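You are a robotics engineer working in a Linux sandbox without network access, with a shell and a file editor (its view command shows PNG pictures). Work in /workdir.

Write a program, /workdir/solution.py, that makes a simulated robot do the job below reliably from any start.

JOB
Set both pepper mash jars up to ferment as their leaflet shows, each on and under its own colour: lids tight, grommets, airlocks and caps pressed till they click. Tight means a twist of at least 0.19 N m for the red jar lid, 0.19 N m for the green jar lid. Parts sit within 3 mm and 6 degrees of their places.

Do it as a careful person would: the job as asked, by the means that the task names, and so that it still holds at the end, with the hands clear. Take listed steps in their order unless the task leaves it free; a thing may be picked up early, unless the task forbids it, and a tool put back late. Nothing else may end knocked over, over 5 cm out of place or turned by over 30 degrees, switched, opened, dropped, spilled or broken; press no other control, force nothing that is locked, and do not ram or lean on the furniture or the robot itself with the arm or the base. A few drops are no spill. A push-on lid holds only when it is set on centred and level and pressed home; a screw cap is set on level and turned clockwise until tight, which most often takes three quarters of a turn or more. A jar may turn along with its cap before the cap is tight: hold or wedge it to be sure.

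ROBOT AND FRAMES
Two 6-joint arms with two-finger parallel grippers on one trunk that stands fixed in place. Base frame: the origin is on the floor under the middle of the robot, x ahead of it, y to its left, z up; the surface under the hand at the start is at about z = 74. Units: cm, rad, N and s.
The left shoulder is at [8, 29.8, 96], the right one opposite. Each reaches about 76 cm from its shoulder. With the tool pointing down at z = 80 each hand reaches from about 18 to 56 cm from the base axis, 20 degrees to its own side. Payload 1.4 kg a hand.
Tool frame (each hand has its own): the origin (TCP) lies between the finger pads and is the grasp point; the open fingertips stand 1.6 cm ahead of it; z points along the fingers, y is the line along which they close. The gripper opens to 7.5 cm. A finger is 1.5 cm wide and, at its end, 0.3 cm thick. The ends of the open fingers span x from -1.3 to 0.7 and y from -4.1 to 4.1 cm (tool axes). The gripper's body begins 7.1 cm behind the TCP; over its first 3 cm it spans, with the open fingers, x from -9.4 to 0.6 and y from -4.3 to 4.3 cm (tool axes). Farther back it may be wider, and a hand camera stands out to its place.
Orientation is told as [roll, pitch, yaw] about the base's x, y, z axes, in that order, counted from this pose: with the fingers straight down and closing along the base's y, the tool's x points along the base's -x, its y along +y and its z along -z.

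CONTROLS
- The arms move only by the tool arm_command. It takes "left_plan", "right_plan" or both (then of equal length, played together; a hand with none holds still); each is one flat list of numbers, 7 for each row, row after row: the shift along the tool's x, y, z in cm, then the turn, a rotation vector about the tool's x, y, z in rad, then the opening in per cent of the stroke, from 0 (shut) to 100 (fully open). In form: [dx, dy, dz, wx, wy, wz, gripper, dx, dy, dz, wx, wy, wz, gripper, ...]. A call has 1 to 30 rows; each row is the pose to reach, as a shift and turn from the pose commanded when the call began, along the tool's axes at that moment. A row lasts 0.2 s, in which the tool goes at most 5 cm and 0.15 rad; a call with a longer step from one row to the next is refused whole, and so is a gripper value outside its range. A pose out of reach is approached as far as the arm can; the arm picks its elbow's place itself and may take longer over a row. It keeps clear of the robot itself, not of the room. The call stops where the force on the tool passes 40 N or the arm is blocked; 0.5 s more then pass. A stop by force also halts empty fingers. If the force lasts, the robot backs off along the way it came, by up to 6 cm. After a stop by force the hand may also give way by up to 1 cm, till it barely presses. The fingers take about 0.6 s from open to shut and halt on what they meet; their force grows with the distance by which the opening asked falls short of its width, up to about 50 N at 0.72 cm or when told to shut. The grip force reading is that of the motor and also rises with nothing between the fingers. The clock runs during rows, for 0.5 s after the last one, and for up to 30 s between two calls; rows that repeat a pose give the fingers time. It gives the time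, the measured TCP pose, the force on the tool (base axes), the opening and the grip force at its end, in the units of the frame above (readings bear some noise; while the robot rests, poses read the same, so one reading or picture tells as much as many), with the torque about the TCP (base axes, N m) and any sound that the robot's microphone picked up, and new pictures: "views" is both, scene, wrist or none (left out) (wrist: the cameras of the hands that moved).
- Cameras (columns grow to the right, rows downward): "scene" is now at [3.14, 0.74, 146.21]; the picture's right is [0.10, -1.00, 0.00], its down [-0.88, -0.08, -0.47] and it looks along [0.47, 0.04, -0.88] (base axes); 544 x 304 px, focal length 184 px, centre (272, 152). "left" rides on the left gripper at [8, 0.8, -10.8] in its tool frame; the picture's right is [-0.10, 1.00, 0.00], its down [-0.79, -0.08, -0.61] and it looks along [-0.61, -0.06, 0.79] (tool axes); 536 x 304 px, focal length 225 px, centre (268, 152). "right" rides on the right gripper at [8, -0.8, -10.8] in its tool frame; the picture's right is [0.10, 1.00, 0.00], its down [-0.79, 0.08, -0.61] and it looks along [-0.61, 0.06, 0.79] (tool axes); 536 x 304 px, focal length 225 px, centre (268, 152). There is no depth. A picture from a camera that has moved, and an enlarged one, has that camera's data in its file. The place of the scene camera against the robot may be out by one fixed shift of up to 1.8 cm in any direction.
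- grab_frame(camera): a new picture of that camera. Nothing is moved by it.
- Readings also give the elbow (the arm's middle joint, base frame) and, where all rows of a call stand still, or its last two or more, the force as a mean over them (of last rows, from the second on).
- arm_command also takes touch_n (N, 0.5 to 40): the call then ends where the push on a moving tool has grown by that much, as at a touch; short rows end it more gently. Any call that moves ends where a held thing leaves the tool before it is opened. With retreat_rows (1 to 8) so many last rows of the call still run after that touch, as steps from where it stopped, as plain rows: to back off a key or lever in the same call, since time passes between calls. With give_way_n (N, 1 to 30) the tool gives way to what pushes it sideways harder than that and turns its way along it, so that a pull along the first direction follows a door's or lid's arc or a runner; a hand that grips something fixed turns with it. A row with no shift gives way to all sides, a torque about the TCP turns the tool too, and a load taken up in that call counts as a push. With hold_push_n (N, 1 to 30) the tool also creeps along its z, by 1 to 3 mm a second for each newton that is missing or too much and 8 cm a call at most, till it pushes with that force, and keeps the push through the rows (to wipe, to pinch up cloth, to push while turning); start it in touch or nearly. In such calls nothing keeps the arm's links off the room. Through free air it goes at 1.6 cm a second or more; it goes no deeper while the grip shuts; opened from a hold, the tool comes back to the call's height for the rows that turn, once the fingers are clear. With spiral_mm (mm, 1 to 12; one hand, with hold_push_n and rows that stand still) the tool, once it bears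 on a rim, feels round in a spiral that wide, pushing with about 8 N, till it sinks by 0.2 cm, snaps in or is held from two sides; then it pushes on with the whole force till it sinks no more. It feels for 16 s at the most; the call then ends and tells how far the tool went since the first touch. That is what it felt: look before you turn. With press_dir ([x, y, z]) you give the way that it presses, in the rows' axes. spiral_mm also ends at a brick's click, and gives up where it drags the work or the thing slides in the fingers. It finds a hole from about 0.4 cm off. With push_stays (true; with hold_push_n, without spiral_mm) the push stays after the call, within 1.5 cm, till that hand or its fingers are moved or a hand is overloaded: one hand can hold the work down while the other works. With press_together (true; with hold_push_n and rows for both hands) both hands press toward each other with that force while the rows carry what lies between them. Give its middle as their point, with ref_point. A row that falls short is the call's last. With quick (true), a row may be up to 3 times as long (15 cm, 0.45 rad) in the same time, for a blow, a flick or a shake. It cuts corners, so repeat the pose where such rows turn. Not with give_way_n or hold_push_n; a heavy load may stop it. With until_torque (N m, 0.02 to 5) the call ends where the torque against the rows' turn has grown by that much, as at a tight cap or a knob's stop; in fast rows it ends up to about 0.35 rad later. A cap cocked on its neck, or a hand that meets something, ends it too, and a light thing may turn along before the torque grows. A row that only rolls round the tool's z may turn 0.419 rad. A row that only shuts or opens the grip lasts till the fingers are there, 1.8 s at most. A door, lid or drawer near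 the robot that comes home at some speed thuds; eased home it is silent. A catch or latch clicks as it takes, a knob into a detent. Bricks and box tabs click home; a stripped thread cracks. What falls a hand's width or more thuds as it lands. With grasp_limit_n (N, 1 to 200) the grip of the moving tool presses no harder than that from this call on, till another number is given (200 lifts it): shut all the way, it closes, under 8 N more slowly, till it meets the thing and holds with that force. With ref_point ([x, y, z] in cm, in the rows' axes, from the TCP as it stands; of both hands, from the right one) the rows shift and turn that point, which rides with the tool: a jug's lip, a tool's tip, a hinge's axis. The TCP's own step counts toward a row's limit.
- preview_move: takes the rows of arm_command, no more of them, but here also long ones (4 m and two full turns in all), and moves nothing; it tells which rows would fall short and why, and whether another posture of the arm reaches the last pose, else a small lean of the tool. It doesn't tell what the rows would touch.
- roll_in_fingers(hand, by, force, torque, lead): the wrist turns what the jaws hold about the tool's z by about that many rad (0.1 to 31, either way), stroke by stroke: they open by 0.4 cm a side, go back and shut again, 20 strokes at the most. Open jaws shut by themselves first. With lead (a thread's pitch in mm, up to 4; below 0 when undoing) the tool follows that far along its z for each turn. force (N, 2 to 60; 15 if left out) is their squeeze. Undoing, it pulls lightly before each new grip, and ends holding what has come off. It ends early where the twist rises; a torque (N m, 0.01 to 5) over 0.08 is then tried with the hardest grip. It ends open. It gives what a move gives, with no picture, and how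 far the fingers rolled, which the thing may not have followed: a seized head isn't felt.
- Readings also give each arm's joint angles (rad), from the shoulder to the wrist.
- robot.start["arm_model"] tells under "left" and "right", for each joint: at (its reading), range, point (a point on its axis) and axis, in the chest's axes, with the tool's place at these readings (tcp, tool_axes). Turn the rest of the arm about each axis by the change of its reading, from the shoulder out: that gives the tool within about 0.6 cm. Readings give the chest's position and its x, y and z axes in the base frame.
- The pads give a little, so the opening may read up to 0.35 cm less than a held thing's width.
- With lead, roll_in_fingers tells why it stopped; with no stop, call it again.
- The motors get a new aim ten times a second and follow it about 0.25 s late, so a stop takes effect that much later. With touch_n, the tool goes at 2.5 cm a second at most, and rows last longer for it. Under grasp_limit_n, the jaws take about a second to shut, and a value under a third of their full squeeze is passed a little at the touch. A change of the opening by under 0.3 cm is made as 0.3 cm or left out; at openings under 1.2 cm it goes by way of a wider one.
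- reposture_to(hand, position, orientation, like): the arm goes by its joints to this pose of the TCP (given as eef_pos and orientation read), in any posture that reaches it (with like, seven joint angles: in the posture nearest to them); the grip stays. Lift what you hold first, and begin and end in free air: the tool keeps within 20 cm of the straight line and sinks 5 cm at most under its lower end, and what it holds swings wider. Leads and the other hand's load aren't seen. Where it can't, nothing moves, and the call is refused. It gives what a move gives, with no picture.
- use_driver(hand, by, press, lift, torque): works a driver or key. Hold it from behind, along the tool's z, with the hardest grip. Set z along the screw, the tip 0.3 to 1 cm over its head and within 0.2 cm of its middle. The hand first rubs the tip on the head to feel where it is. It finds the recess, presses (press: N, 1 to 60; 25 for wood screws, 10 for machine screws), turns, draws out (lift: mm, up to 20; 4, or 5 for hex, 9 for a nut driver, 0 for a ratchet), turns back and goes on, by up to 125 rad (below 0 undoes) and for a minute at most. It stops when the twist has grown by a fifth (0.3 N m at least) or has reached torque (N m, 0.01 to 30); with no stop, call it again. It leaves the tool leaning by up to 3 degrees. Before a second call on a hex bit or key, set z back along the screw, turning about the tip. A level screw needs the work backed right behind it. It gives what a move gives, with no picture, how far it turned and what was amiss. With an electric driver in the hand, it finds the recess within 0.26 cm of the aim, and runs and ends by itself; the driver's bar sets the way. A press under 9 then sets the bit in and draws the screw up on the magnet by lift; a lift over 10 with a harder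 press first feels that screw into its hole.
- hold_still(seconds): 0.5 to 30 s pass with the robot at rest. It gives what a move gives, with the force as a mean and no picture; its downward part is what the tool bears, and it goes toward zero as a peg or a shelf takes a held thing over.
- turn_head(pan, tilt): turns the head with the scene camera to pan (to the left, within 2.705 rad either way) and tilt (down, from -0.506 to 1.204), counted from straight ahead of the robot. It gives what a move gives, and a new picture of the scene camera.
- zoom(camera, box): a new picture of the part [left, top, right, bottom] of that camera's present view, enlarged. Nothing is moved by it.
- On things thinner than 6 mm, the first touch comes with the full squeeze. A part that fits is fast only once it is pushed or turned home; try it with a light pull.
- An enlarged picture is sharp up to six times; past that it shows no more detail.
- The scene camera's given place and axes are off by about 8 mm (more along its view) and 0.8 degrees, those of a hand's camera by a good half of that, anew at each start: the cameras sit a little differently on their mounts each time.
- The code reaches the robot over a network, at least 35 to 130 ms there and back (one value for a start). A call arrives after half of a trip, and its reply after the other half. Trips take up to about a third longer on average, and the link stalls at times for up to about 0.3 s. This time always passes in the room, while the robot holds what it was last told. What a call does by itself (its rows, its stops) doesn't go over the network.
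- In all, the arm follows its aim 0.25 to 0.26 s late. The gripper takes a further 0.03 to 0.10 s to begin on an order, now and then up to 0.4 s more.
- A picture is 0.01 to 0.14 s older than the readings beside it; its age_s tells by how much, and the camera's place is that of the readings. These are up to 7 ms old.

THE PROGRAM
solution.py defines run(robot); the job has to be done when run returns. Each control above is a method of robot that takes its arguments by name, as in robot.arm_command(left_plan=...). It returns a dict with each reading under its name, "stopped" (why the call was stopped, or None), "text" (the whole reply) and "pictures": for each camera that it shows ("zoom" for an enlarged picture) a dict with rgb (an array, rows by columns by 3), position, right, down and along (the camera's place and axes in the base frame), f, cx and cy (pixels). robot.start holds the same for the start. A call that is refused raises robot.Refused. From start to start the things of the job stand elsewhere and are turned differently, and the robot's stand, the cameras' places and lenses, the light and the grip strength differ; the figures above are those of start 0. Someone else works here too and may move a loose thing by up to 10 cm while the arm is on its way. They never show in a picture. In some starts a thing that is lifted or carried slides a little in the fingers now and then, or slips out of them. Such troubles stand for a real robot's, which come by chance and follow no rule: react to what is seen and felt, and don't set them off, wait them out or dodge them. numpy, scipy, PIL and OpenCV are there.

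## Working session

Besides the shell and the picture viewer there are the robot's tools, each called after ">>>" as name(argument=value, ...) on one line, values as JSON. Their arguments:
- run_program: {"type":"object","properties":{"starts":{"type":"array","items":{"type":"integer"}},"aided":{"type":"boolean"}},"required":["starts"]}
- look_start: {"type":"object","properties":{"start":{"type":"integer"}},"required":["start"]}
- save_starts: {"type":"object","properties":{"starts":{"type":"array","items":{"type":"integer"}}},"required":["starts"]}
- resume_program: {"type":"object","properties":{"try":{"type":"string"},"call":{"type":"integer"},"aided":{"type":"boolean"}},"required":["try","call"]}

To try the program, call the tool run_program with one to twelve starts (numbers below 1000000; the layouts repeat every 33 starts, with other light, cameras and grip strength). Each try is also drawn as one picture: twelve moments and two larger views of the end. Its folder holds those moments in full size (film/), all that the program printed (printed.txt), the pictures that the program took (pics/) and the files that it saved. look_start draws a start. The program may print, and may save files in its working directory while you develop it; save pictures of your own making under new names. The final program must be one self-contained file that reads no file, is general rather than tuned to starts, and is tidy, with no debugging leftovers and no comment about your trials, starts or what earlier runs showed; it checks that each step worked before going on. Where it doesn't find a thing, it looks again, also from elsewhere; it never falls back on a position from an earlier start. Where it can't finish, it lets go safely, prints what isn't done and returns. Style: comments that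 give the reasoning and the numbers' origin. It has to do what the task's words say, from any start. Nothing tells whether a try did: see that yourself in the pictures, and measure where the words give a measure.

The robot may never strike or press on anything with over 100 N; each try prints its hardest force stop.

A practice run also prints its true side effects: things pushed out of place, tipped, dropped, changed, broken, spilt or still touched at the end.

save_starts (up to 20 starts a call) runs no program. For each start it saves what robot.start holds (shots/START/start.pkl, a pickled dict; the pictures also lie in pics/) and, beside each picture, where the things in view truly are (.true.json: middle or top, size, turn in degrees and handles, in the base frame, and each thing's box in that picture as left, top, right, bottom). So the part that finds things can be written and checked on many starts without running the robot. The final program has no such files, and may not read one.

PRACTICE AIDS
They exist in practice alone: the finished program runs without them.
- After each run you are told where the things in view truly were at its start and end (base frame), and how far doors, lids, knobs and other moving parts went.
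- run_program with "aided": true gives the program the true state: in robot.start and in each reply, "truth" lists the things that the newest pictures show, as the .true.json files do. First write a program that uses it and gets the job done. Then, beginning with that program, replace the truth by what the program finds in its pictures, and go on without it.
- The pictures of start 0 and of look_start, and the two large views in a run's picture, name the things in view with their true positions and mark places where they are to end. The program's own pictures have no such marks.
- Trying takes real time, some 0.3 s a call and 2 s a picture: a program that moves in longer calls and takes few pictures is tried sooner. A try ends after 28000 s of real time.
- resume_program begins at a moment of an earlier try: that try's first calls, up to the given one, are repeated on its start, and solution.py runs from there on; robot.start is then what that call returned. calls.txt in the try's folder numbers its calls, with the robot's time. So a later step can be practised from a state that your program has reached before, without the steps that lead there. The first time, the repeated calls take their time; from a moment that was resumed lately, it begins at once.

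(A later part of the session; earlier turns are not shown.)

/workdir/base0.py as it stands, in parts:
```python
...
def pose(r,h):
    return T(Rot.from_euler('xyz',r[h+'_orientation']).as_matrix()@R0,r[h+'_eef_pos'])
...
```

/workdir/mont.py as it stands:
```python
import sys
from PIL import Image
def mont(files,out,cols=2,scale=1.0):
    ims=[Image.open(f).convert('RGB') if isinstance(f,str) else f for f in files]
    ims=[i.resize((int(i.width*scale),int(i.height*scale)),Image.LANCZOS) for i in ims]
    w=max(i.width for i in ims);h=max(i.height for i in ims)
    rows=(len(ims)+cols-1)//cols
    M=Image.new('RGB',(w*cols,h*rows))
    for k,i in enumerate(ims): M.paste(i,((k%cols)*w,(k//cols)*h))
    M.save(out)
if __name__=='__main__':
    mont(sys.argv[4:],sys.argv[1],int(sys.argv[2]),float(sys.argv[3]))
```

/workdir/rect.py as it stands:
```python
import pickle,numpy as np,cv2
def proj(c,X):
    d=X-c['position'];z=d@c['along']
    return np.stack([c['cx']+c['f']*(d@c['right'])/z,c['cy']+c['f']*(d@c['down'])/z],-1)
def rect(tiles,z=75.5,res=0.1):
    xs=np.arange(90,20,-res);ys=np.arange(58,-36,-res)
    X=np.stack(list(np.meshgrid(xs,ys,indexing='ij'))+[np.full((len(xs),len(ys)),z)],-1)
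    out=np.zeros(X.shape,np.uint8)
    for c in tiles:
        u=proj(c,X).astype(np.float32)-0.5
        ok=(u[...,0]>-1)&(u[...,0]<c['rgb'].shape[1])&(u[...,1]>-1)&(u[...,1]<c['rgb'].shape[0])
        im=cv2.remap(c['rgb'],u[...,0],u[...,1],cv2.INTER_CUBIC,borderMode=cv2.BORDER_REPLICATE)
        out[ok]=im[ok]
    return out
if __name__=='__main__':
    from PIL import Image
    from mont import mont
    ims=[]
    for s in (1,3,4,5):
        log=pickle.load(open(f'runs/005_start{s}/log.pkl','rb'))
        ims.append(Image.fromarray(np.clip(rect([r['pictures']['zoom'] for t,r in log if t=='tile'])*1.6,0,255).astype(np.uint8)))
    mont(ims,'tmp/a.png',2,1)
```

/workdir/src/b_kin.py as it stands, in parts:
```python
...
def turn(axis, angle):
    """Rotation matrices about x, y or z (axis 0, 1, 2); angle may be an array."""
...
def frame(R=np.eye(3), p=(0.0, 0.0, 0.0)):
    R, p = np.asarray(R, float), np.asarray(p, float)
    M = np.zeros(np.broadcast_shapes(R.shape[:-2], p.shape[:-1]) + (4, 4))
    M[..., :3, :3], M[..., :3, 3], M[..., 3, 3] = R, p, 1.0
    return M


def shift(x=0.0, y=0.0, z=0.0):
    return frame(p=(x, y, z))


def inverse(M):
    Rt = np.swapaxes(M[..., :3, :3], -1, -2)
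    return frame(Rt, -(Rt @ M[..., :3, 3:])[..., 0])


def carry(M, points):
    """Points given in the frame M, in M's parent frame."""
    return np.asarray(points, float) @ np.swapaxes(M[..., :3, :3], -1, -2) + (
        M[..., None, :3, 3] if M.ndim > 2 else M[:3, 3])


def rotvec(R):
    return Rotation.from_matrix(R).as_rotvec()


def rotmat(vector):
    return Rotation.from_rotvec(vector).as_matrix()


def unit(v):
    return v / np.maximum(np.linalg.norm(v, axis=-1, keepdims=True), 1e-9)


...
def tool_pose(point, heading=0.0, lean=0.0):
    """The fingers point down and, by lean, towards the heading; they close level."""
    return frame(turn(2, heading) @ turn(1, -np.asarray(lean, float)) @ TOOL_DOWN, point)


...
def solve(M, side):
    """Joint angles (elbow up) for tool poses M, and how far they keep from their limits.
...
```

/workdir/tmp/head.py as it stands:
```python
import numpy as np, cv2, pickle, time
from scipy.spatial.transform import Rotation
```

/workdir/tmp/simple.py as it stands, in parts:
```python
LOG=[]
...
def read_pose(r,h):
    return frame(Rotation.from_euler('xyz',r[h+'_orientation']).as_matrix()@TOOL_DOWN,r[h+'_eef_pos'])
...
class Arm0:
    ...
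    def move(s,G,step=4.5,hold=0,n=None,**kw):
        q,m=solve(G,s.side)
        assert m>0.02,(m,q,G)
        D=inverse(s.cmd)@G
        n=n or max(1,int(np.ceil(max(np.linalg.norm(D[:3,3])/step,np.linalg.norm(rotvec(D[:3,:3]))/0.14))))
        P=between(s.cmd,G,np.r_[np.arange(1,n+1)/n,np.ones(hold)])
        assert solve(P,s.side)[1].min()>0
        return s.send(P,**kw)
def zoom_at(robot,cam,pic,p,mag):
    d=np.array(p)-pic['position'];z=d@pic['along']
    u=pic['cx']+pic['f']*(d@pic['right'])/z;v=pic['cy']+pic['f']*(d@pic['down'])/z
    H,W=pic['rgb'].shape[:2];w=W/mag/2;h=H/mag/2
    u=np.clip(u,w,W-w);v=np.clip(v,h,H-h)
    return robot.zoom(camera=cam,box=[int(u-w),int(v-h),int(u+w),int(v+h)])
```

```bash
cd /workdir
cat > src/c_shapes.py <<'E'


# ---------------------------------------------------------------------------
# The things of the job. Sizes are in cm, measured in close-up pictures.
# Each thing's own frame has its origin under its middle and z up as it is fitted.
# ---------------------------------------------------------------------------

TABLE_Z = 74.0


class Shape:
    """Edges that show in a picture, and solids that hide edges or block the hand.

    rings: (radius, height); barrels: (radius, from, to), whose outlines are edges;
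    lines: (point, point); drums: solid barrels; boxes: solid (low corner, high corner).
    """

    def __init__(self, rings=(), barrels=(), lines=(), drums=None, boxes=(), clear=False):
        self.rings, self.barrels, self.boxes, self.clear = rings, barrels, boxes, clear
        self.drums = barrels if drums is None else drums
        self.lines = np.array(lines, float).reshape(-1, 2, 3)
        corners = [(s * r, s * r, z) for r, z0, z1 in self.drums for s, z in ((-1, z0), (1, z1))]
        corners += [corner for box in boxes for corner in box]
        self.low, self.high = np.min(corners, 0), np.max(corners, 0)
        self.middle = (self.low + self.high) / 2
        self.size = np.linalg.norm(self.high - self.low) / 2


def oblong(x, y, half_x, half_y, z, trim=0.0):
    """The four edges of a level rectangle, each shortened by trim at both ends."""
    a, b = half_x - trim, half_y - trim
    return ([((x - a, y + s * half_y, z), (x + a, y + s * half_y, z)) for s in (-1, 1)]
            + [((x + s * half_x, y - b, z), (x + s * half_x, y + b, z)) for s in (-1, 1)])


def block(x, y, half_x, half_y, z0, z1):
    return (x - half_x, y - half_y, z0), (x + half_x, y + half_y, z1)
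E
cat > src/d_vision.py <<'E'


# ---------------------------------------------------------------------------
# Fitting known shapes to pictures by their edges
# ---------------------------------------------------------------------------

class View:
    """A picture with its camera. pose starts as told and is corrected by the fits."""

    def __init__(self, picture):
        self.rgb = picture["rgb"]
        axes = np.c_[picture["right"], picture["down"], picture["along"]]
        self.told = frame(Rotation.from_matrix(axes).as_matrix(), picture["position"])
        self.pose = self.told.copy()
        self.f = float(picture["f"])
        self.centre = np.array([picture["cx"], picture["cy"]]) - 0.5  # pixel middles
        self.height, self.width = self.rgb.shape[:2]
        self.smooth = cv2.GaussianBlur(self.rgb.astype(np.float32), (0, 0), 0.8)
        self.cover = []  # convex outlines of the hand that carries the camera

    def project(self, points):
        local = carry(inverse(self.pose), points)
        return self.centre + self.f * local[..., :2] / np.maximum(local[..., 2:], 0.5)

    def depth(self, points):
        return (np.asarray(points) - self.pose[:3, 3]) @ self.pose[:3, 2]

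    def inside(self, pixels, border=2):
        return ((pixels > border) & (pixels < (self.width - 1 - border, self.height - 1 - border))).all(-1)

    def sample(self, pixels, image=None):
        pixels = np.asarray(pixels, np.float32)
        return cv2.remap(self.smooth if image is None else image, pixels[..., 0], pixels[..., 1],
                         cv2.INTER_LINEAR, borderMode=cv2.BORDER_REPLICATE)


class Thing:
    def __init__(self, kind, colour=None, pose=None):
        self.kind, self.colour, self.pose = kind, colour, pose
        self.shape = SHAPES[kind]

    @property
    def name(self):
        return f"{self.colour} {self.kind}" if self.colour else self.kind

    @property
    def middle(self):
        return carry(self.pose, self.shape.middle)


def outline(thing, eye, step):
    """Points on the thing's edges about step apart, with tangents, in its own frame."""
    shape = thing.shape
    eye = carry(inverse(thing.pose), eye)
    points, tangents = [], []
    lines = list(shape.lines)
    for radius, z in shape.rings:
        count = int(np.clip(2 * np.pi * radius / step, 10, 90))
        a = np.arange(count) * 2 * np.pi / count
        points.append(np.c_[radius * np.cos(a), radius * np.sin(a), np.full(count, z)])
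        tangents.append(np.c_[-np.sin(a), np.cos(a), np.zeros(count)])
    for radius, z0, z1 in shape.barrels:
        away = np.hypot(eye[0], eye[1])
        if away > 1.2 * radius:
            for a in np.arctan2(eye[1], eye[0]) + np.array([-1, 1]) * np.arccos(radius / away):
                lines.append(np.array([(radius * np.cos(a), radius * np.sin(a), z) for z in (z0, z1)]))
    for a, b in lines:
        count = int(np.clip(np.linalg.norm(b - a) / step, 1, 40))
        points.append(a + (b - a) * ((np.arange(count) + 0.5) / count)[:, None])
        tangents.append(np.tile(unit(b - a), (count, 1)))
    return np.concatenate(points), np.concatenate(tangents)


def hidden(points, eye, thing, grow):
    """Which of the points the thing's solids, grown by so much, hide from the eye."""
    back = inverse(thing.pose)
    p = carry(back, points)
    d = carry(back, eye) - p
    d = np.where(np.abs(d) < 1e-9, 1e-9, d)
    result = np.zeros(len(p), bool)
    for low, high in thing.shape.boxes:
        a, b = (np.subtract(low, grow) - p) / d, (np.add(high, grow) - p) / d
        result |= np.maximum(np.minimum(a, b).max(1), 0) < np.minimum(np.maximum(a, b).min(1), 1)
    flat = d[:, 0] ** 2 + d[:, 1] ** 2
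    nearest = -(p[:, 0] * d[:, 0] + p[:, 1] * d[:, 1]) / flat
    miss = p[:, 0] ** 2 + p[:, 1] ** 2 - nearest ** 2 * flat
    for radius, z0, z1 in thing.shape.drums:
        half = np.sqrt(np.maximum((radius + grow) ** 2 - miss, 0) / flat)
        a, b = (z0 - grow - p[:, 2]) / d[:, 2], (z1 + grow - p[:, 2]) / d[:, 2]
        result |= (np.maximum(np.maximum(np.minimum(a, b), nearest - half), 0)
                   < np.minimum(np.minimum(np.maximum(a, b), nearest + half), 1))
    return result


def visible_edges(view, thing, others, spacing=5.0, border=2):
    """Edge points of the thing that the view shows (own frame), with their tangents."""
    eye = view.pose[:3, 3]
    depth = view.depth(thing.middle)
    reach = view.f * thing.shape.size / max(depth - thing.shape.size, 1.0)
    if depth < 3 or not view.inside(view.project(thing.middle), -reach):
        return np.zeros((0, 3)), np.zeros((0, 3))
    local, tangents = outline(thing, eye, spacing * depth / view.f)
    points = carry(thing.pose, local)
    pixels = view.project(points)
    keep = view.inside(pixels, border) & (view.depth(points) > 2)
    if not thing.shape.clear:
        keep &= ~hidden(points, eye, thing, -0.03)
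    sight = unit(thing.middle - eye)
    for other in others:
        offset = other.middle - eye
        near = np.linalg.norm(offset - (offset @ sight) * sight) < other.shape.size + thing.shape.size
        if other is not thing and near:
            keep &= ~hidden(points, eye, other, -0.03)
    for corners in view.cover:
        sides = np.roll(corners, -1, 0) - corners
        offsets = pixels[:, None] - corners
        keep &= (sides[:, 0] * offsets[..., 1] - sides[:, 1] * offsets[..., 0] < 0).any(1)
    return local[keep], tangents[keep]


def across(view, points, tangents):
    """Pixels of edge points and the unit normals of their edges in the picture."""
    pixels = view.project(points)
    along = unit(view.project(points + 0.01 * tangents) - pixels)
    return pixels, np.c_[-along[:, 1], along[:, 0]]


def contrast(step, level):
    """Strength of a colour step. A change of hue counts more than one of brightness,
    which shadows make as well; dividing by the level evens out the light."""
    unit_level = unit(level + 4.0)
    bright = (step * unit_level).sum(-1)
    hue = np.maximum((step ** 2).sum(-1) - bright ** 2, 0)
    return np.sqrt(bright ** 2 + 6.0 * hue) / (np.linalg.norm(level, axis=-1) + 25.0)


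def profiles(view, pixels, normals, reach, stride):
    """Edge strength along each normal, at offsets of -reach ... reach strides."""
    offsets = np.arange(-reach - 1, reach + 2) * stride
    image = view.smooth if stride <= 1.5 else cv2.GaussianBlur(view.smooth, (0, 0), 0.5 * stride)
    line = pixels[:, None] + offsets[:, None] * normals[:, None]
    sideways = 1.5 * max(stride, 1.0) * np.c_[normals[:, 1], -normals[:, 0]][:, None]
    colours = sum(view.sample(line + s * sideways, image) for s in (-1, 0, 1)) / 3
    return contrast((colours[:, 2:] - colours[:, :-2]) / min(stride, 1.0),
                    (colours[:, 2:] + colours[:, :-2]) / 2)


def find_edges(view, pixels, normals, window):
    """For each point the offset of the best edge within about window pixels, and a weight."""
    stride = max(0.5, window / 8)
    reach = int(np.ceil(1.5 * window / stride))
    strength = profiles(view, pixels, normals, reach, stride)
    offsets = np.arange(-reach + 1, reach) * stride
    before, here, after = strength[:, :-2], strength[:, 1:-1], strength[:, 2:]
    peaks = np.where((here >= before) & (here > after), here, 0)
    best = np.argmax(np.sqrt(peaks) * np.exp(-0.5 * (offsets / window) ** 2), 1)
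    rows = np.arange(len(best))
    a, b, c = before[rows, best], here[rows, best], after[rows, best]
    found = offsets[best] + stride * np.clip(0.5 * (a - c) / np.minimum(a - 2 * b + c, -1e-9), -1, 1)
    peak = peaks[rows, best]
    return found, peak ** 2 / (peak ** 2 + 0.06 ** 2)  # grain alone gives about 0.02
E
cat > tmp/finger.py <<'E'
import pickle,numpy as np,cv2
from PIL import Image,ImageDraw
from mont import mont
log=pickle.load(open('runs/006_start4/log.pkl','rb'))
g=lambda a:Image.fromarray((255*(a/255.)**0.5).astype(np.uint8))
ims=[]
for r in [r for t,r in log if t=='grip'][3:6:2]:
    print(r['right_finger_gap'])
    im=g(r['pictures']['right']['rgb'][100:,50:490]).resize((440*3,204*3),Image.LANCZOS);d=ImageDraw.Draw(im)
    for u in range(50,490,50):
        for v in range(100,304,50): d.ellipse([(u-50)*3-2,(v-100)*3-2,(u-50)*3+2,(v-100)*3+2],fill='red')
    ims.append(im)
mont(ims,'tmp/a.png',1,1)
E
PYTHONPATH=. python3 tmp/finger.py
cat kin.py tmp/simple.py - > solution.py <<'E'
def run(robot):
    L=Arm0(robot,'left');R=Arm0(robot,'right')
    keep('start',robot.start)
    # look at the left hand with the right camera
    L.move(TP([36,14,100],-20,20))
    R.move(TP([30,-22,100],60,60))
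    def look(tag,p):
        r=robot.grab_frame(camera='right');keep(tag,r,L=L.r,R=R.r)
    R.move(TP([36,-12,112],90,55))
    for k,(G,g) in enumerate(((TP([34,10,100],0,15),100),(TP([38,10,100],-90,0),100),(TP([38,10,100],-90,0),0),(TP([36,10,100],60,0),50))):
        L.grip=g;L.move(G,hold=4);look('look',G)
    pickle.dump(LOG,open('log.pkl','wb'))
E
python3 - <<'E'
from kin import *
def TP(p,yaw=0,tilt=0): return tool_pose(p,np.radians(yaw),np.radians(tilt))
for G,s in ((TP([36,14,100],-20,20),1),(TP([30,-22,100],60,60),-1),(TP([36,-12,112],90,55),-1),(TP([34,10,100],0,15),1),(TP([38,10,100],-90,0),1),(TP([36,10,100],60,0),1)): print(solve(G,s))
E
```

```text
(array([0.49667586, 0.10633913, 1.63168488, 1.05800225, 1.62112003,
       0.13882555]), array(0.47799775))
(array([-0.1424579 , -0.52073469,  2.35386738,  0.73611086,  0.637006  ,
       -0.89515822]), array(0.602006))
(array([ 0.22610758,  0.12806588,  1.27515958,  1.42850948,  0.64632633,
       -1.18937244]), array(0.10749052))
(array([0.62116429, 0.21789292, 1.48775506, 1.22140149, 1.72199994,
       0.6048512 ]), array(0.31459851))
(array([ 0.65145323,  0.54116936,  1.05409182,  1.54633148,  1.57079633,
       -0.9193431 ]), array(-0.01033148))
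(array([0.46586845, 0.34879192, 1.33436851, 1.45843223, 1.57079633,
       1.513066  ]), array(0.07756777))Traceback (most recent call last):
  File "/workdir/tmp/finger.py", line 1, in <module>
    import pickle,numpy as np,cv2
ModuleNotFoundError: No module named 'cv2'
```

View /workdir/tmp/a.png

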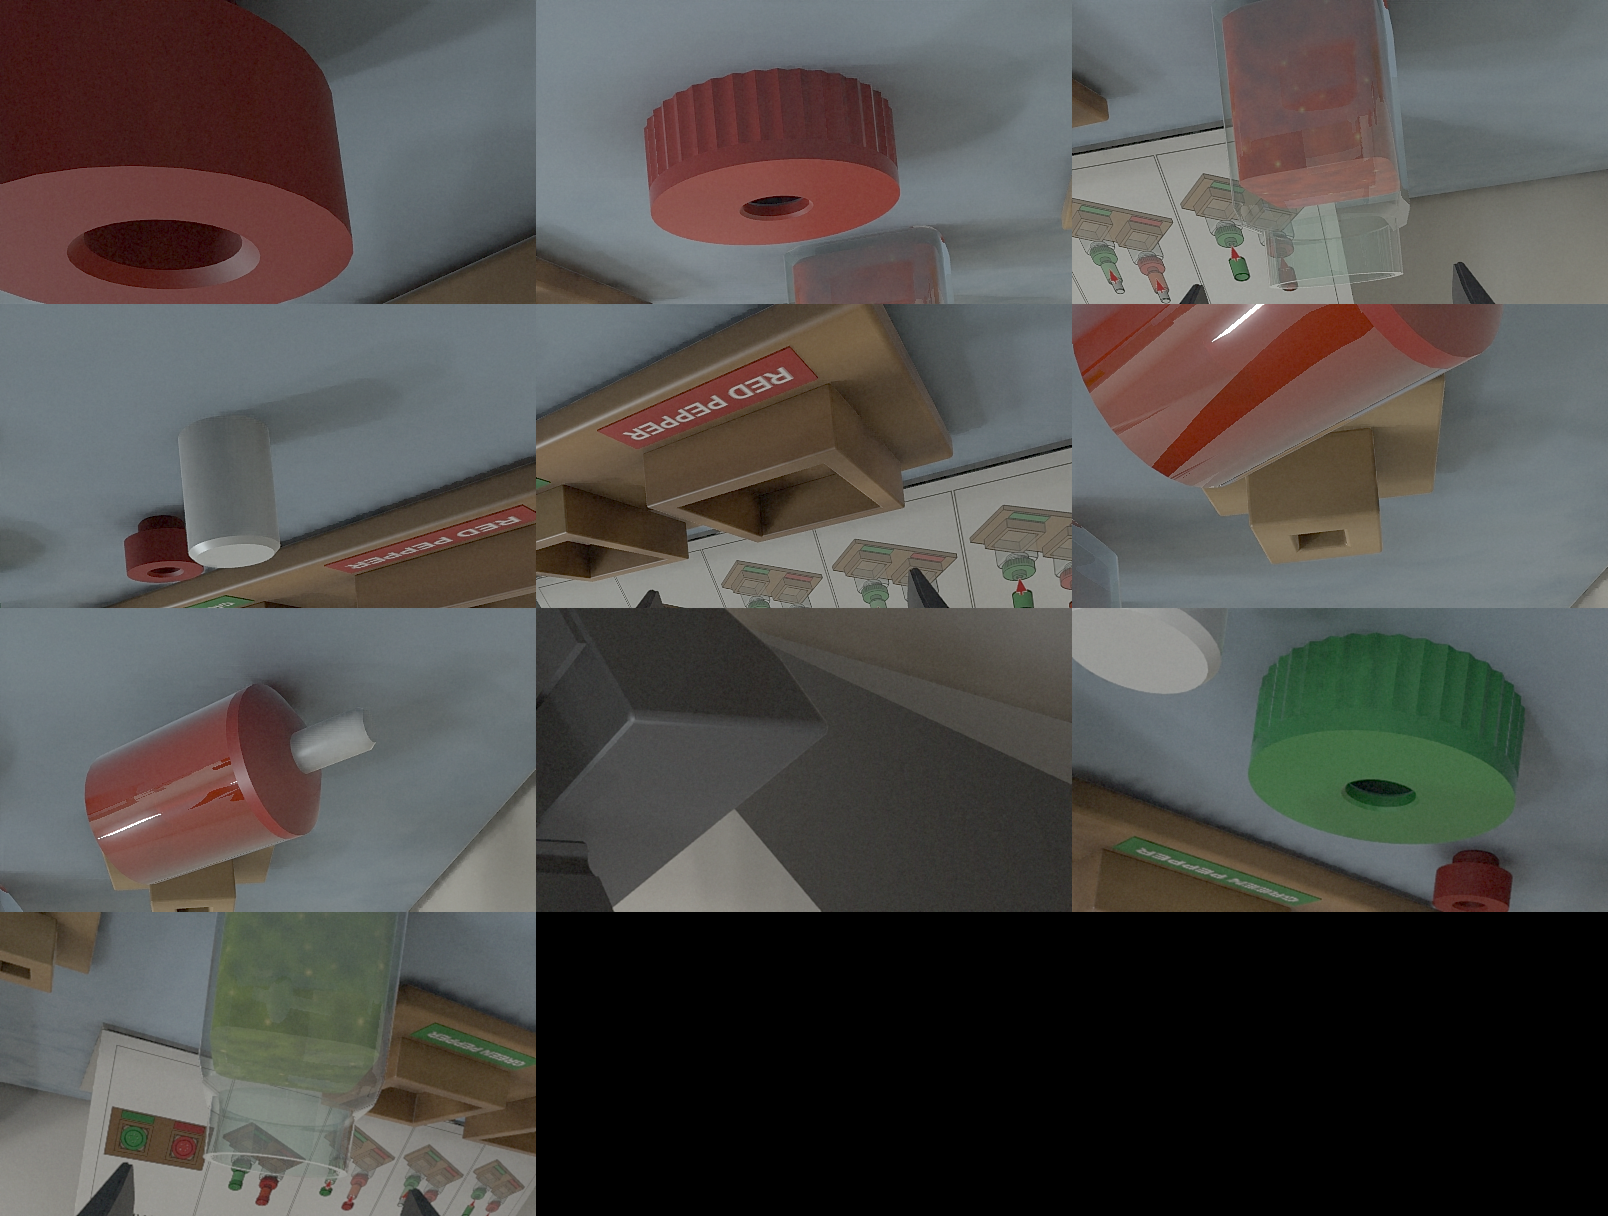

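```bash
cd /workdir; echo $PYTHONPATH; cat > py <<'E'
#!/bin/bash
PYTHONPATH=/workdir:$PYTHONPATH exec python3 "$@"
E
chmod +x py; ./py tmp/finger.py; cp tmp/a.png tmp/f.png
cat kin.py tmp/simple.py - > solution.py <<'E'
def run(robot):
    L=Arm0(robot,'left');R=Arm0(robot,'right')
    keep('start',robot.start)
    L.move(TP([36,16,96],0,0))
    R.move(TP([30,-22,104],40,40))
    R.move(TP([35,-10,112],80,52))
    for k,(G,g) in enumerate(((TP([34,14,92],0,0),100),(TP([38,14,92],-90,0),100),(TP([38,14,92],-90,0),0),(TP([36,14,92],70,0),50))):
        L.grip=g;L.move(G,hold=4)
        r=robot.grab_frame(camera='right')
        r=zoom_at(robot,'right',r['pictures']['right'],carry(G,[-2,0,-6]),1.6);keep('look',r,L=L.r,R=R.r)
    pickle.dump(LOG,open('log.pkl','wb'))
E
```

```text
7.5
0.0
```

>>> run_program(starts=[4], aided=true)

```text
start 4: the program ran to its end; ended at 19 s after 15 calls; force stops 0; side effects: none; picture: runs/008_start4/film.png
truly, at the start (base frame, cm): jar stand middle [53.9, 3.6, 75.6], turned -91.0 degrees; red mash jar middle [58.1, 24.0, 78.6], turned -89.0 degrees; glass weight middle [32.5, 24.5, 75.1], turned -92.0 degrees; white airlock bell middle [40.3, 8.4, 75.5], turned -103.0 degrees; green mash jar middle [46.6, -14.6, 78.6], turned -70.0 degrees; glass weight middle [30.2, -12.6, 75.1], turned -148.0 degrees; white airlock bell middle [37.1, -11.7, 75.5], turned 173.0 degrees; red jar lid middle [46.3, 23.6, 74.9], turned -33.0 degrees; red grommet middle [44.1, 2.6, 74.8], turned 3.0 degrees; red airlock middle [45.8, 34.7, 75.7], turned 129.0 degrees; red airlock cap middle [28.4, 38.1, 74.8], turned -49.0 degrees; green jar lid middle [39.9, -5.0, 74.9], turned 89.0 degrees; green grommet middle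 [35.3, 1.8, 74.8], turned -1.0 degrees; green airlock middle [28.8, -20.3, 75.7], turned 127.0 degrees; green airlock cap middle [28.9, 5.7, 74.8], turned 93.0 degrees; airlock rack middle [54.0, 33.5, 75.2], turned -90.0 degrees
truly, at the end (base frame, cm): jar stand middle [53.9, 3.6, 75.6], turned -91.0 degrees; red mash jar middle [58.1, 24.0, 78.6], turned -89.0 degrees; glass weight middle [32.5, 24.5, 75.1], turned -92.0 degrees; white airlock bell middle [40.3, 8.4, 75.5], turned -103.0 degrees; green mash jar middle [46.6, -14.6, 78.6], turned -70.0 degrees; glass weight middle [30.2, -12.6, 75.1], turned -148.0 degrees; white airlock bell middle [37.1, -11.7, 75.5], turned 173.0 degrees; red jar lid middle [46.3, 23.6, 74.9], turned -33.0 degrees; red grommet middle [44.1, 2.6, 74.8], turned 3.0 degrees; red airlock middle [45.8, 34.7, 75.7], turned 129.0 degrees; red airlock cap middle [28.4, 38.1, 74.8], turned -49.0 degrees; green jar lid middle [39.9, -5.0, 74.9], turned 89.0 degrees; green grommet middle [35.3, 1.8, 74.8], turned -1.0 degrees; green airlock middle [28.8, -20.3, 75.7], turned 127.0 degrees; green airlock cap middle [28.9, 5.7, 74.8], turned 93.0 degrees; airlock rack middle [54.0, 33.5, 75.2], turned -90.0 degrees
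```

```bash
cd /workdir; ./py - <<'E'
import pickle,glob
from kin import *
from rect import proj
from mont import mont
from PIL import Image,ImageDraw
exec(open('tmp/simple.py').read())
log=pickle.load(open(sorted(glob.glob('runs/*/log.pkl'))[-1],'rb'))
g=lambda a:Image.fromarray((255*(a/255.)**0.5).astype(np.uint8))
ims=[]
for (t,r,k),ax,off in zip([x for x in log if x[0]=='look'],(0,1,1),(-3.75,0,0)):
    M=read_pose(k['L'],'left');c=r['pictures']['zoom']
    a=np.arange(-14,14,0.06);b=np.arange(-26,4,0.06)
    A,B=np.meshgrid(a,b);X=np.zeros(A.shape+(3,));X[...,ax]=A;X[...,2]=B;X[...,1-ax]=off
    u=proj(c,carry(M,X)).astype(np.float32)
    im=g(cv2.remap(c['rgb'],u[...,0],u[...,1],cv2.INTER_CUBIC));d=ImageDraw.Draw(im)
    for x in range(-12,14,4):
        for z in range(-24,4,4): d.ellipse([(x+14)/.06-1.5,(z+26)/.06-1.5,(x+14)/.06+1.5,(z+26)/.06+1.5],fill='red' if x or z else 'yellow')
    print(carry(inverse(M),c['position']));ims.append(im)
mont(ims,'tmp/a.png',3,1)
E
```

```text
[  0.90478907 -37.80351005 -20.89448933]
[-37.78807387  -4.89183295 -20.37982442]
[-37.76322132  -4.91940305 -20.38987958]
```

View /workdir/tmp/a.png

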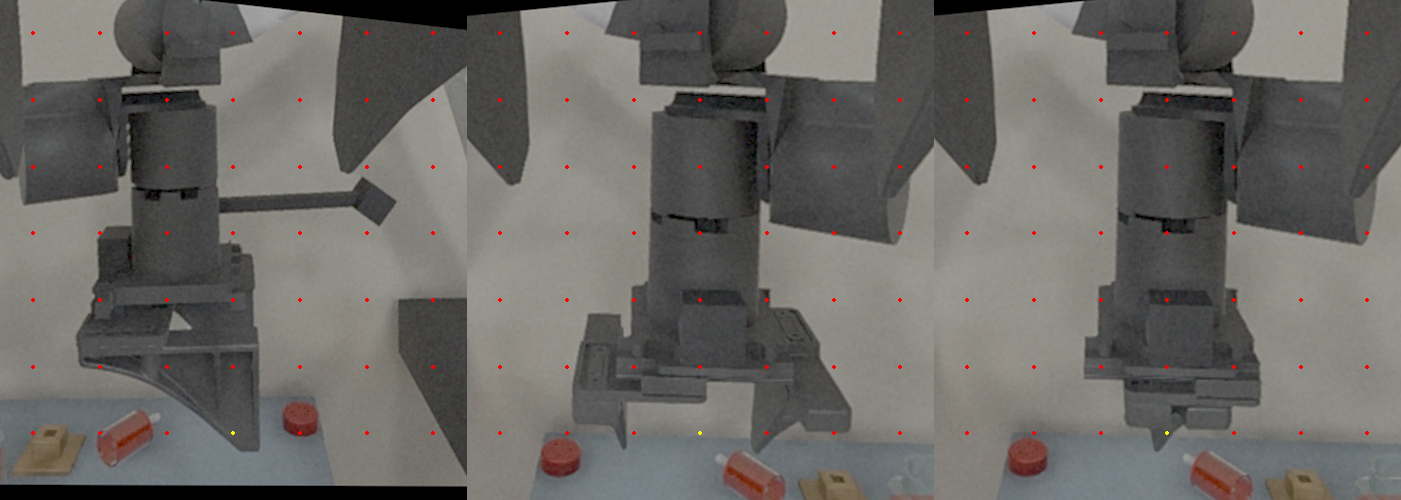

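View /workdir/tmp/f.png

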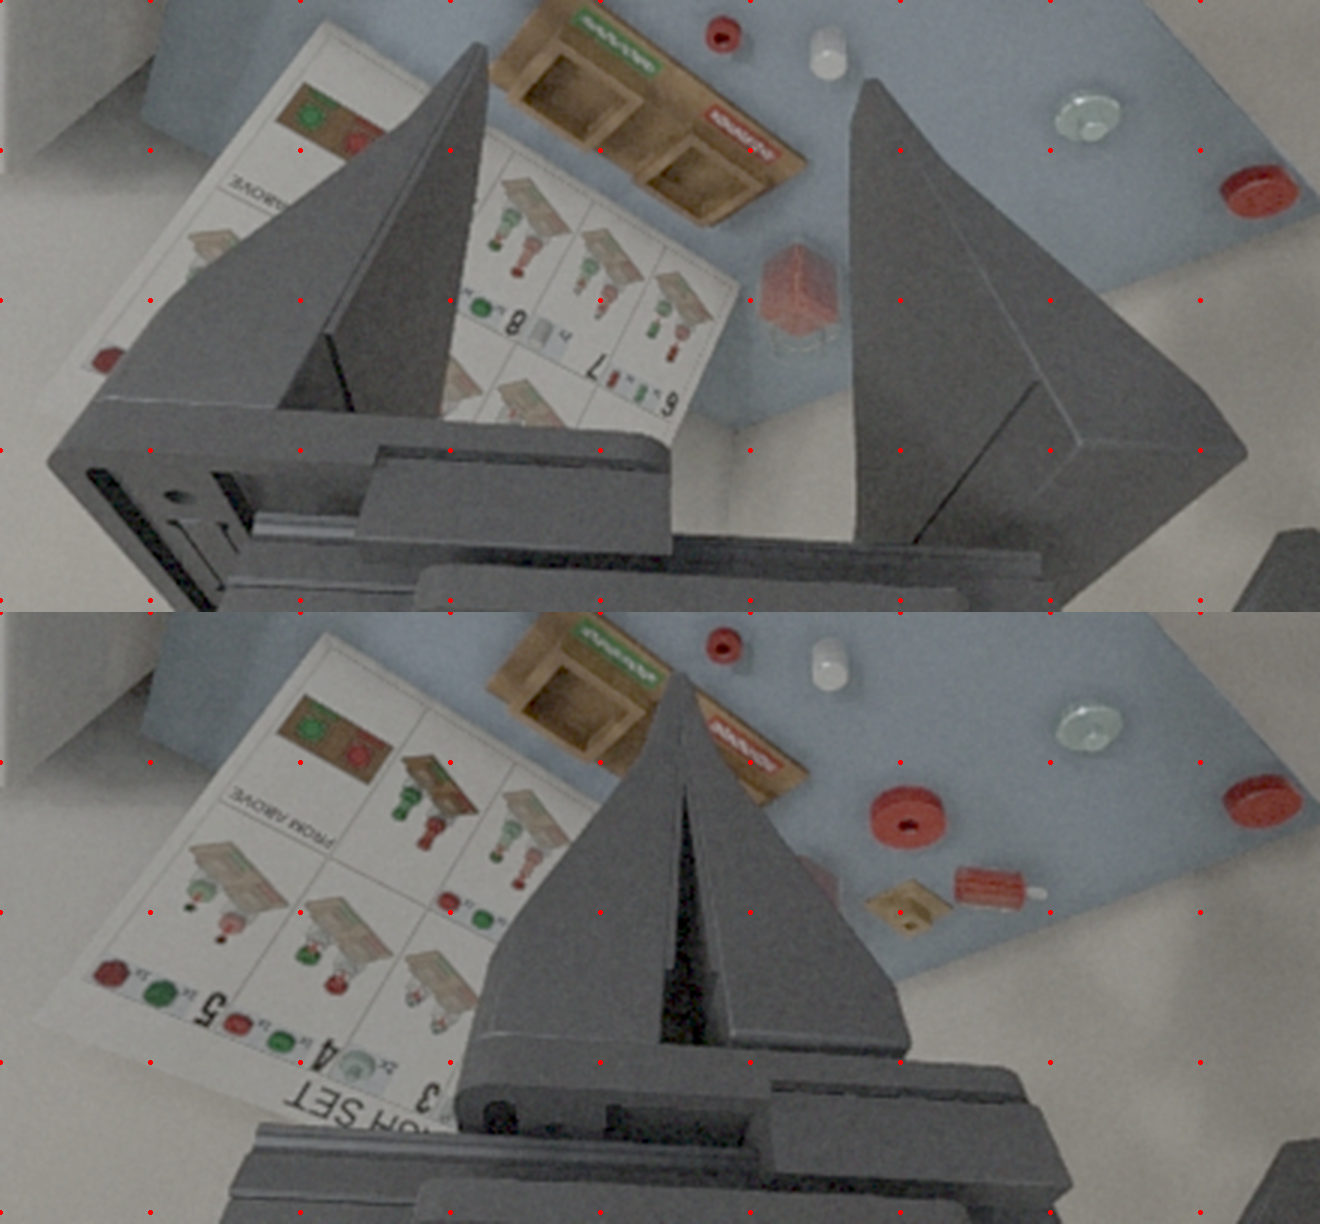

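```bash
cd /workdir; cat >> src/d_vision.py <<'E'


def edge_field(image):
    """Per pixel (cos 2a, sin 2a) of the edge normal a, fading to 0 where there is no edge."""
    dx, dy = (cv2.Sobel(image, cv2.CV_32F, *order, scale=0.25) for order in ((1, 0), (0, 1)))
    xx, yy, diagonal = (contrast(step, image) ** 2 for step in (dx, dy, dx + dy))
    return np.dstack([xx - yy, diagonal - xx - yy]) / (xx + yy + 0.06 ** 2)[..., None]


def window_of(view, middle, half, scale):
    """A square of the picture round a pixel, shrunk by scale, and which of it is inside."""
    grid = middle + scale * np.stack(np.meshgrid(*[np.arange(-half, half + 1)] * 2), -1)
    image = view.smooth if scale < 1.3 else cv2.GaussianBlur(view.smooth, (0, 0), 0.45 * scale)
    return view.sample(grid, image), view.inside(grid, 0)


def search(view, thing, others, reach, poses=None):
    """Slide the thing's outline over the picture, by up to reach cm, for each of the poses.

    Gives the best share of matching edges, its pose and its shift in pixels.
    """
    start = thing.pose
    per_cm = view.f / view.depth(thing.middle)
    middle = view.project(thing.middle)
    scale = max(1.0, per_cm * thing.shape.size / 45, per_cm / 11)
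    slide = int(np.ceil(reach * per_cm / scale))
    templates = []
    for pose in [start] if poses is None else poses:
        thing.pose = pose
        local, tangents = visible_edges(view, thing, others, 2.5 * scale, -reach * per_cm)
        if len(local) >= 10:
            pixels, normals = across(view, carry(pose, local), tangents @ pose[:3, :3].T)
            templates.append((pose, np.rint((pixels - middle) / scale).astype(int), normals))
    thing.pose = start
    best = (0.0, start, np.zeros(2))
    if not templates:
        return best
    half = max(np.abs(cells).max() for _, cells, _ in templates)
    if half > 200:
        return best
    image, seen = window_of(view, middle, half + slide, scale)
    field = cv2.GaussianBlur(edge_field(image) * seen[..., None].astype(np.float32), (0, 0), 0.8)
    far = np.hypot(*np.meshgrid(*[np.arange(-slide, slide + 1)] * 2)) / slide
    for pose, cells, normals in templates:
        stamp = np.zeros((2 * half + 1, 2 * half + 1, 2), np.float32)
        doubled = np.c_[normals[:, 0] ** 2 - normals[:, 1] ** 2, 2 * normals[:, 0] * normals[:, 1]]
        np.add.at(stamp, (cells[:, 1] + half, cells[:, 0] + half), doubled / len(cells))
        score = cv2.matchTemplate(field, stamp, cv2.TM_CCORR) - 0.05 * far ** 2
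        row, column = np.unravel_index(np.argmax(score), score.shape)
        if score[row, column] > best[0]:
            best = (float(score[row, column]), pose, scale * (np.array([column, row]) - slide))
    return best


def nudged(pose, step, pivot):
    """The pose shifted by step[:3] and turned by step[3:] about the pivot (base axes)."""
    R = rotmat(step[3:])
    return frame(R, pivot + step[:3] - R @ pivot) @ pose


def offset_from(pose, prior, pivot):
    """The step of nudged() that leads from the prior to the pose; pivot is in their own frame."""
    return np.r_[carry(pose, pivot) - carry(prior, pivot), rotvec(pose[:3, :3] @ prior[:3, :3].T)]


def pixel_slopes(view, points, normals, pivot):
    """How far edge points move along their normals for a nudge about the pivot."""
    R, local = view.pose[:3, :3], carry(inverse(view.pose), points)
    depth = local[:, 2:]
    pull = view.f / depth * np.c_[normals, -(normals * local[:, :2]).sum(1, keepdims=True) / depth] @ R.T
    return np.c_[pull, np.cross(points - pivot, pull)]


def spread(across_cm, up_cm, tilt_deg, yaw_deg):
    """How far a pose may be off: one standard deviation for each part of a nudge."""
    return np.r_[across_cm, across_cm, up_cm, np.radians([tilt_deg, tilt_deg, yaw_deg])]


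def refine(views, loose, scenery, windows, eye=None):
    """Fit the poses of things, and of the camera, to the edges in pictures from one place.

    loose: (thing, expected pose, spread); eye: (expected pose, pivot in the camera's frame,
    spread), or None if the camera is known. windows: how far to look for each edge in each
    round, in cm at the thing. Gives, for each thing, the share of its edges that were met
    and their number.
    """
    priors = [(eye[0], eye[1], eye[2]) if eye else (views[0].pose, np.zeros(3), np.full(6, 1e-5))]
    priors += [(pose, thing.shape.middle, sigma) for thing, pose, sigma in loose]
    stiffness = np.concatenate([sigma for _, _, sigma in priors]) ** -2.0
    edges, met = {}, {}
    for round_, window in enumerate(windows):
        poses = [views[0].pose] + [thing.pose for thing, _, _ in loose]
        pivots = [carry(pose, prior[1]) for pose, prior in zip(poses, priors)]
        blocks = []
        for k, (thing, _, _) in enumerate(loose, 1):
            met[thing] = (0.0, 0)
            for view in views:
                per_cm = view.f / max(view.depth(thing.middle), 3.0)
                if round_ % 3 == 0:
                    edges[k, view] = visible_edges(view, thing, scenery, max(4.0, 0.1 * per_cm))
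                local, tangents = edges[k, view]
                if len(local) < 6:
                    continue
                points = carry(thing.pose, local)
                pixels, normals = across(view, points, tangents @ thing.pose[:3, :3].T)
                wide = max(window * per_cm, 1.2)
                found, weight = find_edges(view, pixels, normals, wide)
                slopes = np.zeros((len(local), 6 * len(priors)))
                slopes[:, :6] = -pixel_slopes(view, points, normals, pivots[0])
                slopes[:, 6 * k:6 * k + 6] = pixel_slopes(view, points, normals, pivots[k])
                # Neighbouring points err alike, so a thing counts as 40 points at the most.
                noise = max(0.4, 0.25 * wide) * np.sqrt(max(1.0, len(local) / 40))
                blocks.append((slopes, found, weight / noise ** 2, np.full(len(local), 0.5 * wide)))
                if len(local) > met[thing][1]:
                    close = np.abs(found) < max(1.0, 0.04 * per_cm)
                    met[thing] = (float(np.mean(weight * close)), len(local))
        if not blocks:
            break
        slopes, found, weight, tolerance = (np.concatenate(part) for part in zip(*blocks))
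        offsets = np.concatenate([offset_from(pose, prior[0], prior[1]) for pose, prior in zip(poses, priors)])
        step = np.zeros(len(offsets))
        for attempt in range(4):  # reweighting shuts out points that took a wrong edge
            miss = (found - slopes @ step) / (tolerance * (3.0 if attempt == 0 else 1.0))
            weighted = slopes * (weight / (1 + miss ** 2) ** 2)[:, None]
            step = np.linalg.solve(weighted.T @ slopes + np.diag(stiffness), weighted.T @ found - stiffness * offsets)
        for view in views:
            view.pose = nudged(poses[0], step[:6], pivots[0])
        for k, (thing, _, _) in enumerate(loose, 1):
            thing.pose = nudged(thing.pose, step[6 * k:6 * k + 6], pivots[k])
    return met
E
cat > tmp/shapes_p.py <<'E'
P0=dict(sL=11.5,sW=5.6,sT=0.8,pX=5.9,pY=1.0,pO=3.8,pI=3.1,pZ=3.2,
 lidR=2.75,lidZ=1.8,lidH=0.82,lidB=2.76,
 grR=1.2,grZ=1.6,grN=0.6,grH=0.5,grP=0.7,
 capR=2.0,capT=1.88,capZ=1.55,capS=1.43,
 beR=1.1,beT=0.95,beZ=2.95,beS=2.8,
 wR=1.9,wT=1.75,wZ=0.9,wS=0.75,kR=0.7,kT=0.6,kZ=2.3,
 rO=2.8,rT=0.4,rB=1.25,rH=0.52,rZ=2.4,
 jR=2.35,jI=2.15,jZ=9.2,jN=7.2,jB=2.8,jS=6.5,
 aR=1.7,aZ0=2.3,aZ1=6.7,asR=0.42,asZ=1.7)
def make(p):
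    globals().update(p)
    S={}
    S['stand']=Shape(lines=oblong(0,0,sL,sW,sT,0.3)+[e for x in (-pX,pX) for h in (pO,pI) for e in oblong(x,pY,h,h,pZ,0.2)],
        boxes=[block(0,0,sL,sW,0,sT)]+[block(x,pY,pO,pO,0,pZ) for x in (-pX,pX)])
    S['rack']=Shape(lines=oblong(0,0,rO,rO,rT,.2)+oblong(0,0,rB,rB,rZ,.1)+oblong(0,0,rH,rH,rZ,.05),boxes=[block(0,0,rO,rO,0,rT),block(0,0,rB,rB,0,rZ)])
    S['lid']=Shape(rings=[(lidR,lidZ),(lidH,lidZ),(lidB,0)],barrels=[(lidB,0,lidZ)])
    S['grommet']=Shape(rings=[(grR,grZ),(grH,grZ),(grR,grN),(grP,0)],barrels=[(grR,grN,grZ),(grP,0,grN)])
    S['cap']=Shape(rings=[(capT,capZ),(capR,0)],barrels=[(capR,0,capS)],drums=[(capR,0,capS),(capT,0,capZ)])
    S['bell']=Shape(rings=[(beT,beZ),(beR,beS),(beR,0)],barrels=[(beR,0,beS)],drums=[(beR,0,beS),(beT,0,beZ)])
    S['weight']=Shape(rings=[(wR,0),(wR,wS),(kT,kZ)],barrels=[(wR,0,wS),(kR,wZ,kZ-0.1)],drums=[(wR,0,wS),(kR,0,kZ)])
    S['jar']=Shape(rings=[(jR,jZ),(jI,jZ)],barrels=[(jR,jN,jZ)],boxes=[block(0,0,jB,jB,0,jS)],clear=True)
    S['airlock']=Shape(rings=[(aR,aZ0),(aR,aZ1),(asR,0)],barrels=[(aR,aZ0,aZ1),(asR,0,asZ)])
    return S
SHAPES=make(P0)
E
cat > tmp/devtools.py <<'E'
from PIL import Image,ImageDraw
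from mont import mont
KIND={'jar stand':'stand','airlock rack':'rack','jar lid':'lid','grommet':'grommet','airlock cap':'cap','airlock bell':'bell','glass weight':'weight','mash jar':'jar','airlock':'airlock'}
def true_things(ts):
    out=[]
    for t in ts:
        n=t['name'];col=None
        if 'leaflet' in n: continue
        for c in ('red','green','white'):
            if n.startswith(c+' '): n=n[len(c)+1:];col=c if c!='white' else None
        th=Thing(KIND[n],col)
        R=turn(2,np.radians(t['yaw']))
        if t['tilt']>45: 
            R=R@turn(1,-np.pi/2);th.pose=frame(R,np.array(t['centre'])-R@th.shape.middle)
        else: th.pose=frame(R,[t['centre'][0],t['centre'][1],t['foot_top_z'][0]])
        out.append(th)
    return out
def draw(view,things,scale=2,gam=0.6,others=None):
    im=Image.fromarray((255*(view.rgb/255.)**gam).astype(np.uint8)).resize((view.width*scale,view.height*scale),Image.BICUBIC);d=ImageDraw.Draw(im)
    for t in things:
        if t.pose is None: continue
        l,_=visible_edges(view,t,things if others is None else others,6)
        for u in (view.project(carry(t.pose,l))+0.5)*scale: d.ellipse([u[0]-1,u[1]-1,u[0]+.5,u[1]+.5],fill='yellow')
    for c in view.cover: d.polygon([tuple(u) for u in (c+.5)*scale],outline='cyan')
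    return im
E
cat > mk.sh <<'E'
cat tmp/head.py src/b_kin.py src/c_shapes.py tmp/shapes_p.py src/d_vision.py tmp/simple.py tmp/devtools.py > dev.py
E
sh mk.sh; cat > tmp/t1.py <<'E'
from dev import *
log=pickle.load(open('runs/006_start4/log.pkl','rb'))
S=[r for t,r in log if t=='side'];Z=[r for t,r in log if t=='sidez']
ims=[]
for k,kind in ((1,'lid'),(2,'jar'),(3,'bell'),(4,'stand'),(6,'airlock'),(9,'jar')):
    r=S[k];h='left' if 'left' in r['pictures'] else 'right'
    v=View(r['pictures'][h]);z=View(Z[k]['pictures']['zoom'])
    ths=true_things(r['truth']);M=read_pose(r,h)
    t=min([t for t in ths if t.kind==kind],key=lambda t:np.linalg.norm(t.middle-M[:3,3]))
    sc,_,sh=search(v,t,ths,3)
    d=v.depth(t.middle)/v.f;v.pose=shift(*(-d*(v.pose[:3,:2]@sh)))@v.pose;z.pose=v.pose
    m=refine([v,z],[(t,t.pose,spread(.01,.01,.01,.01))],ths,[.4,.3,.2,.2,.1,.1,.05],eye=(v.told,carry(inverse(v.told),M[:3,3]),spread(1,1,4,4)))
    print(kind,sc,sh,m[t],offset_from(v.pose,v.told,carry(inverse(v.told),M[:3,3])).round(2))
    ims.append(draw(z,[t],1).resize((804,456)))
mont(ims,'tmp/a.png',2,1)
E
./py tmp/t1.py
```

```text
lid 0.7872044102130876 [-9.46074441  5.91296525] (0.9459093809127808, 222) [-0.23  0.64 -0.08  0.03  0.01  0.01]
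jar 0.5640102740046208 [ -8.83268652 -33.56420879] (0.6562480926513672, 208) [-0.84  0.29  2.08  0.03 -0.15  0.  ]
bell 0.5494463635870248 [-13.37401897   6.68700949] (0.885643720626831, 201) [ 0.23  0.89 -0.08  0.04  0.    0.02]
stand 0.6829896761366159 [-12.47785018   6.23892509] (0.5562829375267029, 546) [ 0.37  1.12 -0.2   0.03 -0.01 -0.01]
airlock 0.5860165479316747 [-7.03551652  4.69034435] (0.7677634954452515, 270) [-0.77  0.14  0.26  0.03  0.04  0.05]
jar 0.3631104354371646 [ 12.35039661 -38.8155322 ] (0.5424756407737732, 214) [ 1.05  0.1   2.06  0.03 -0.19 -0.01]
```

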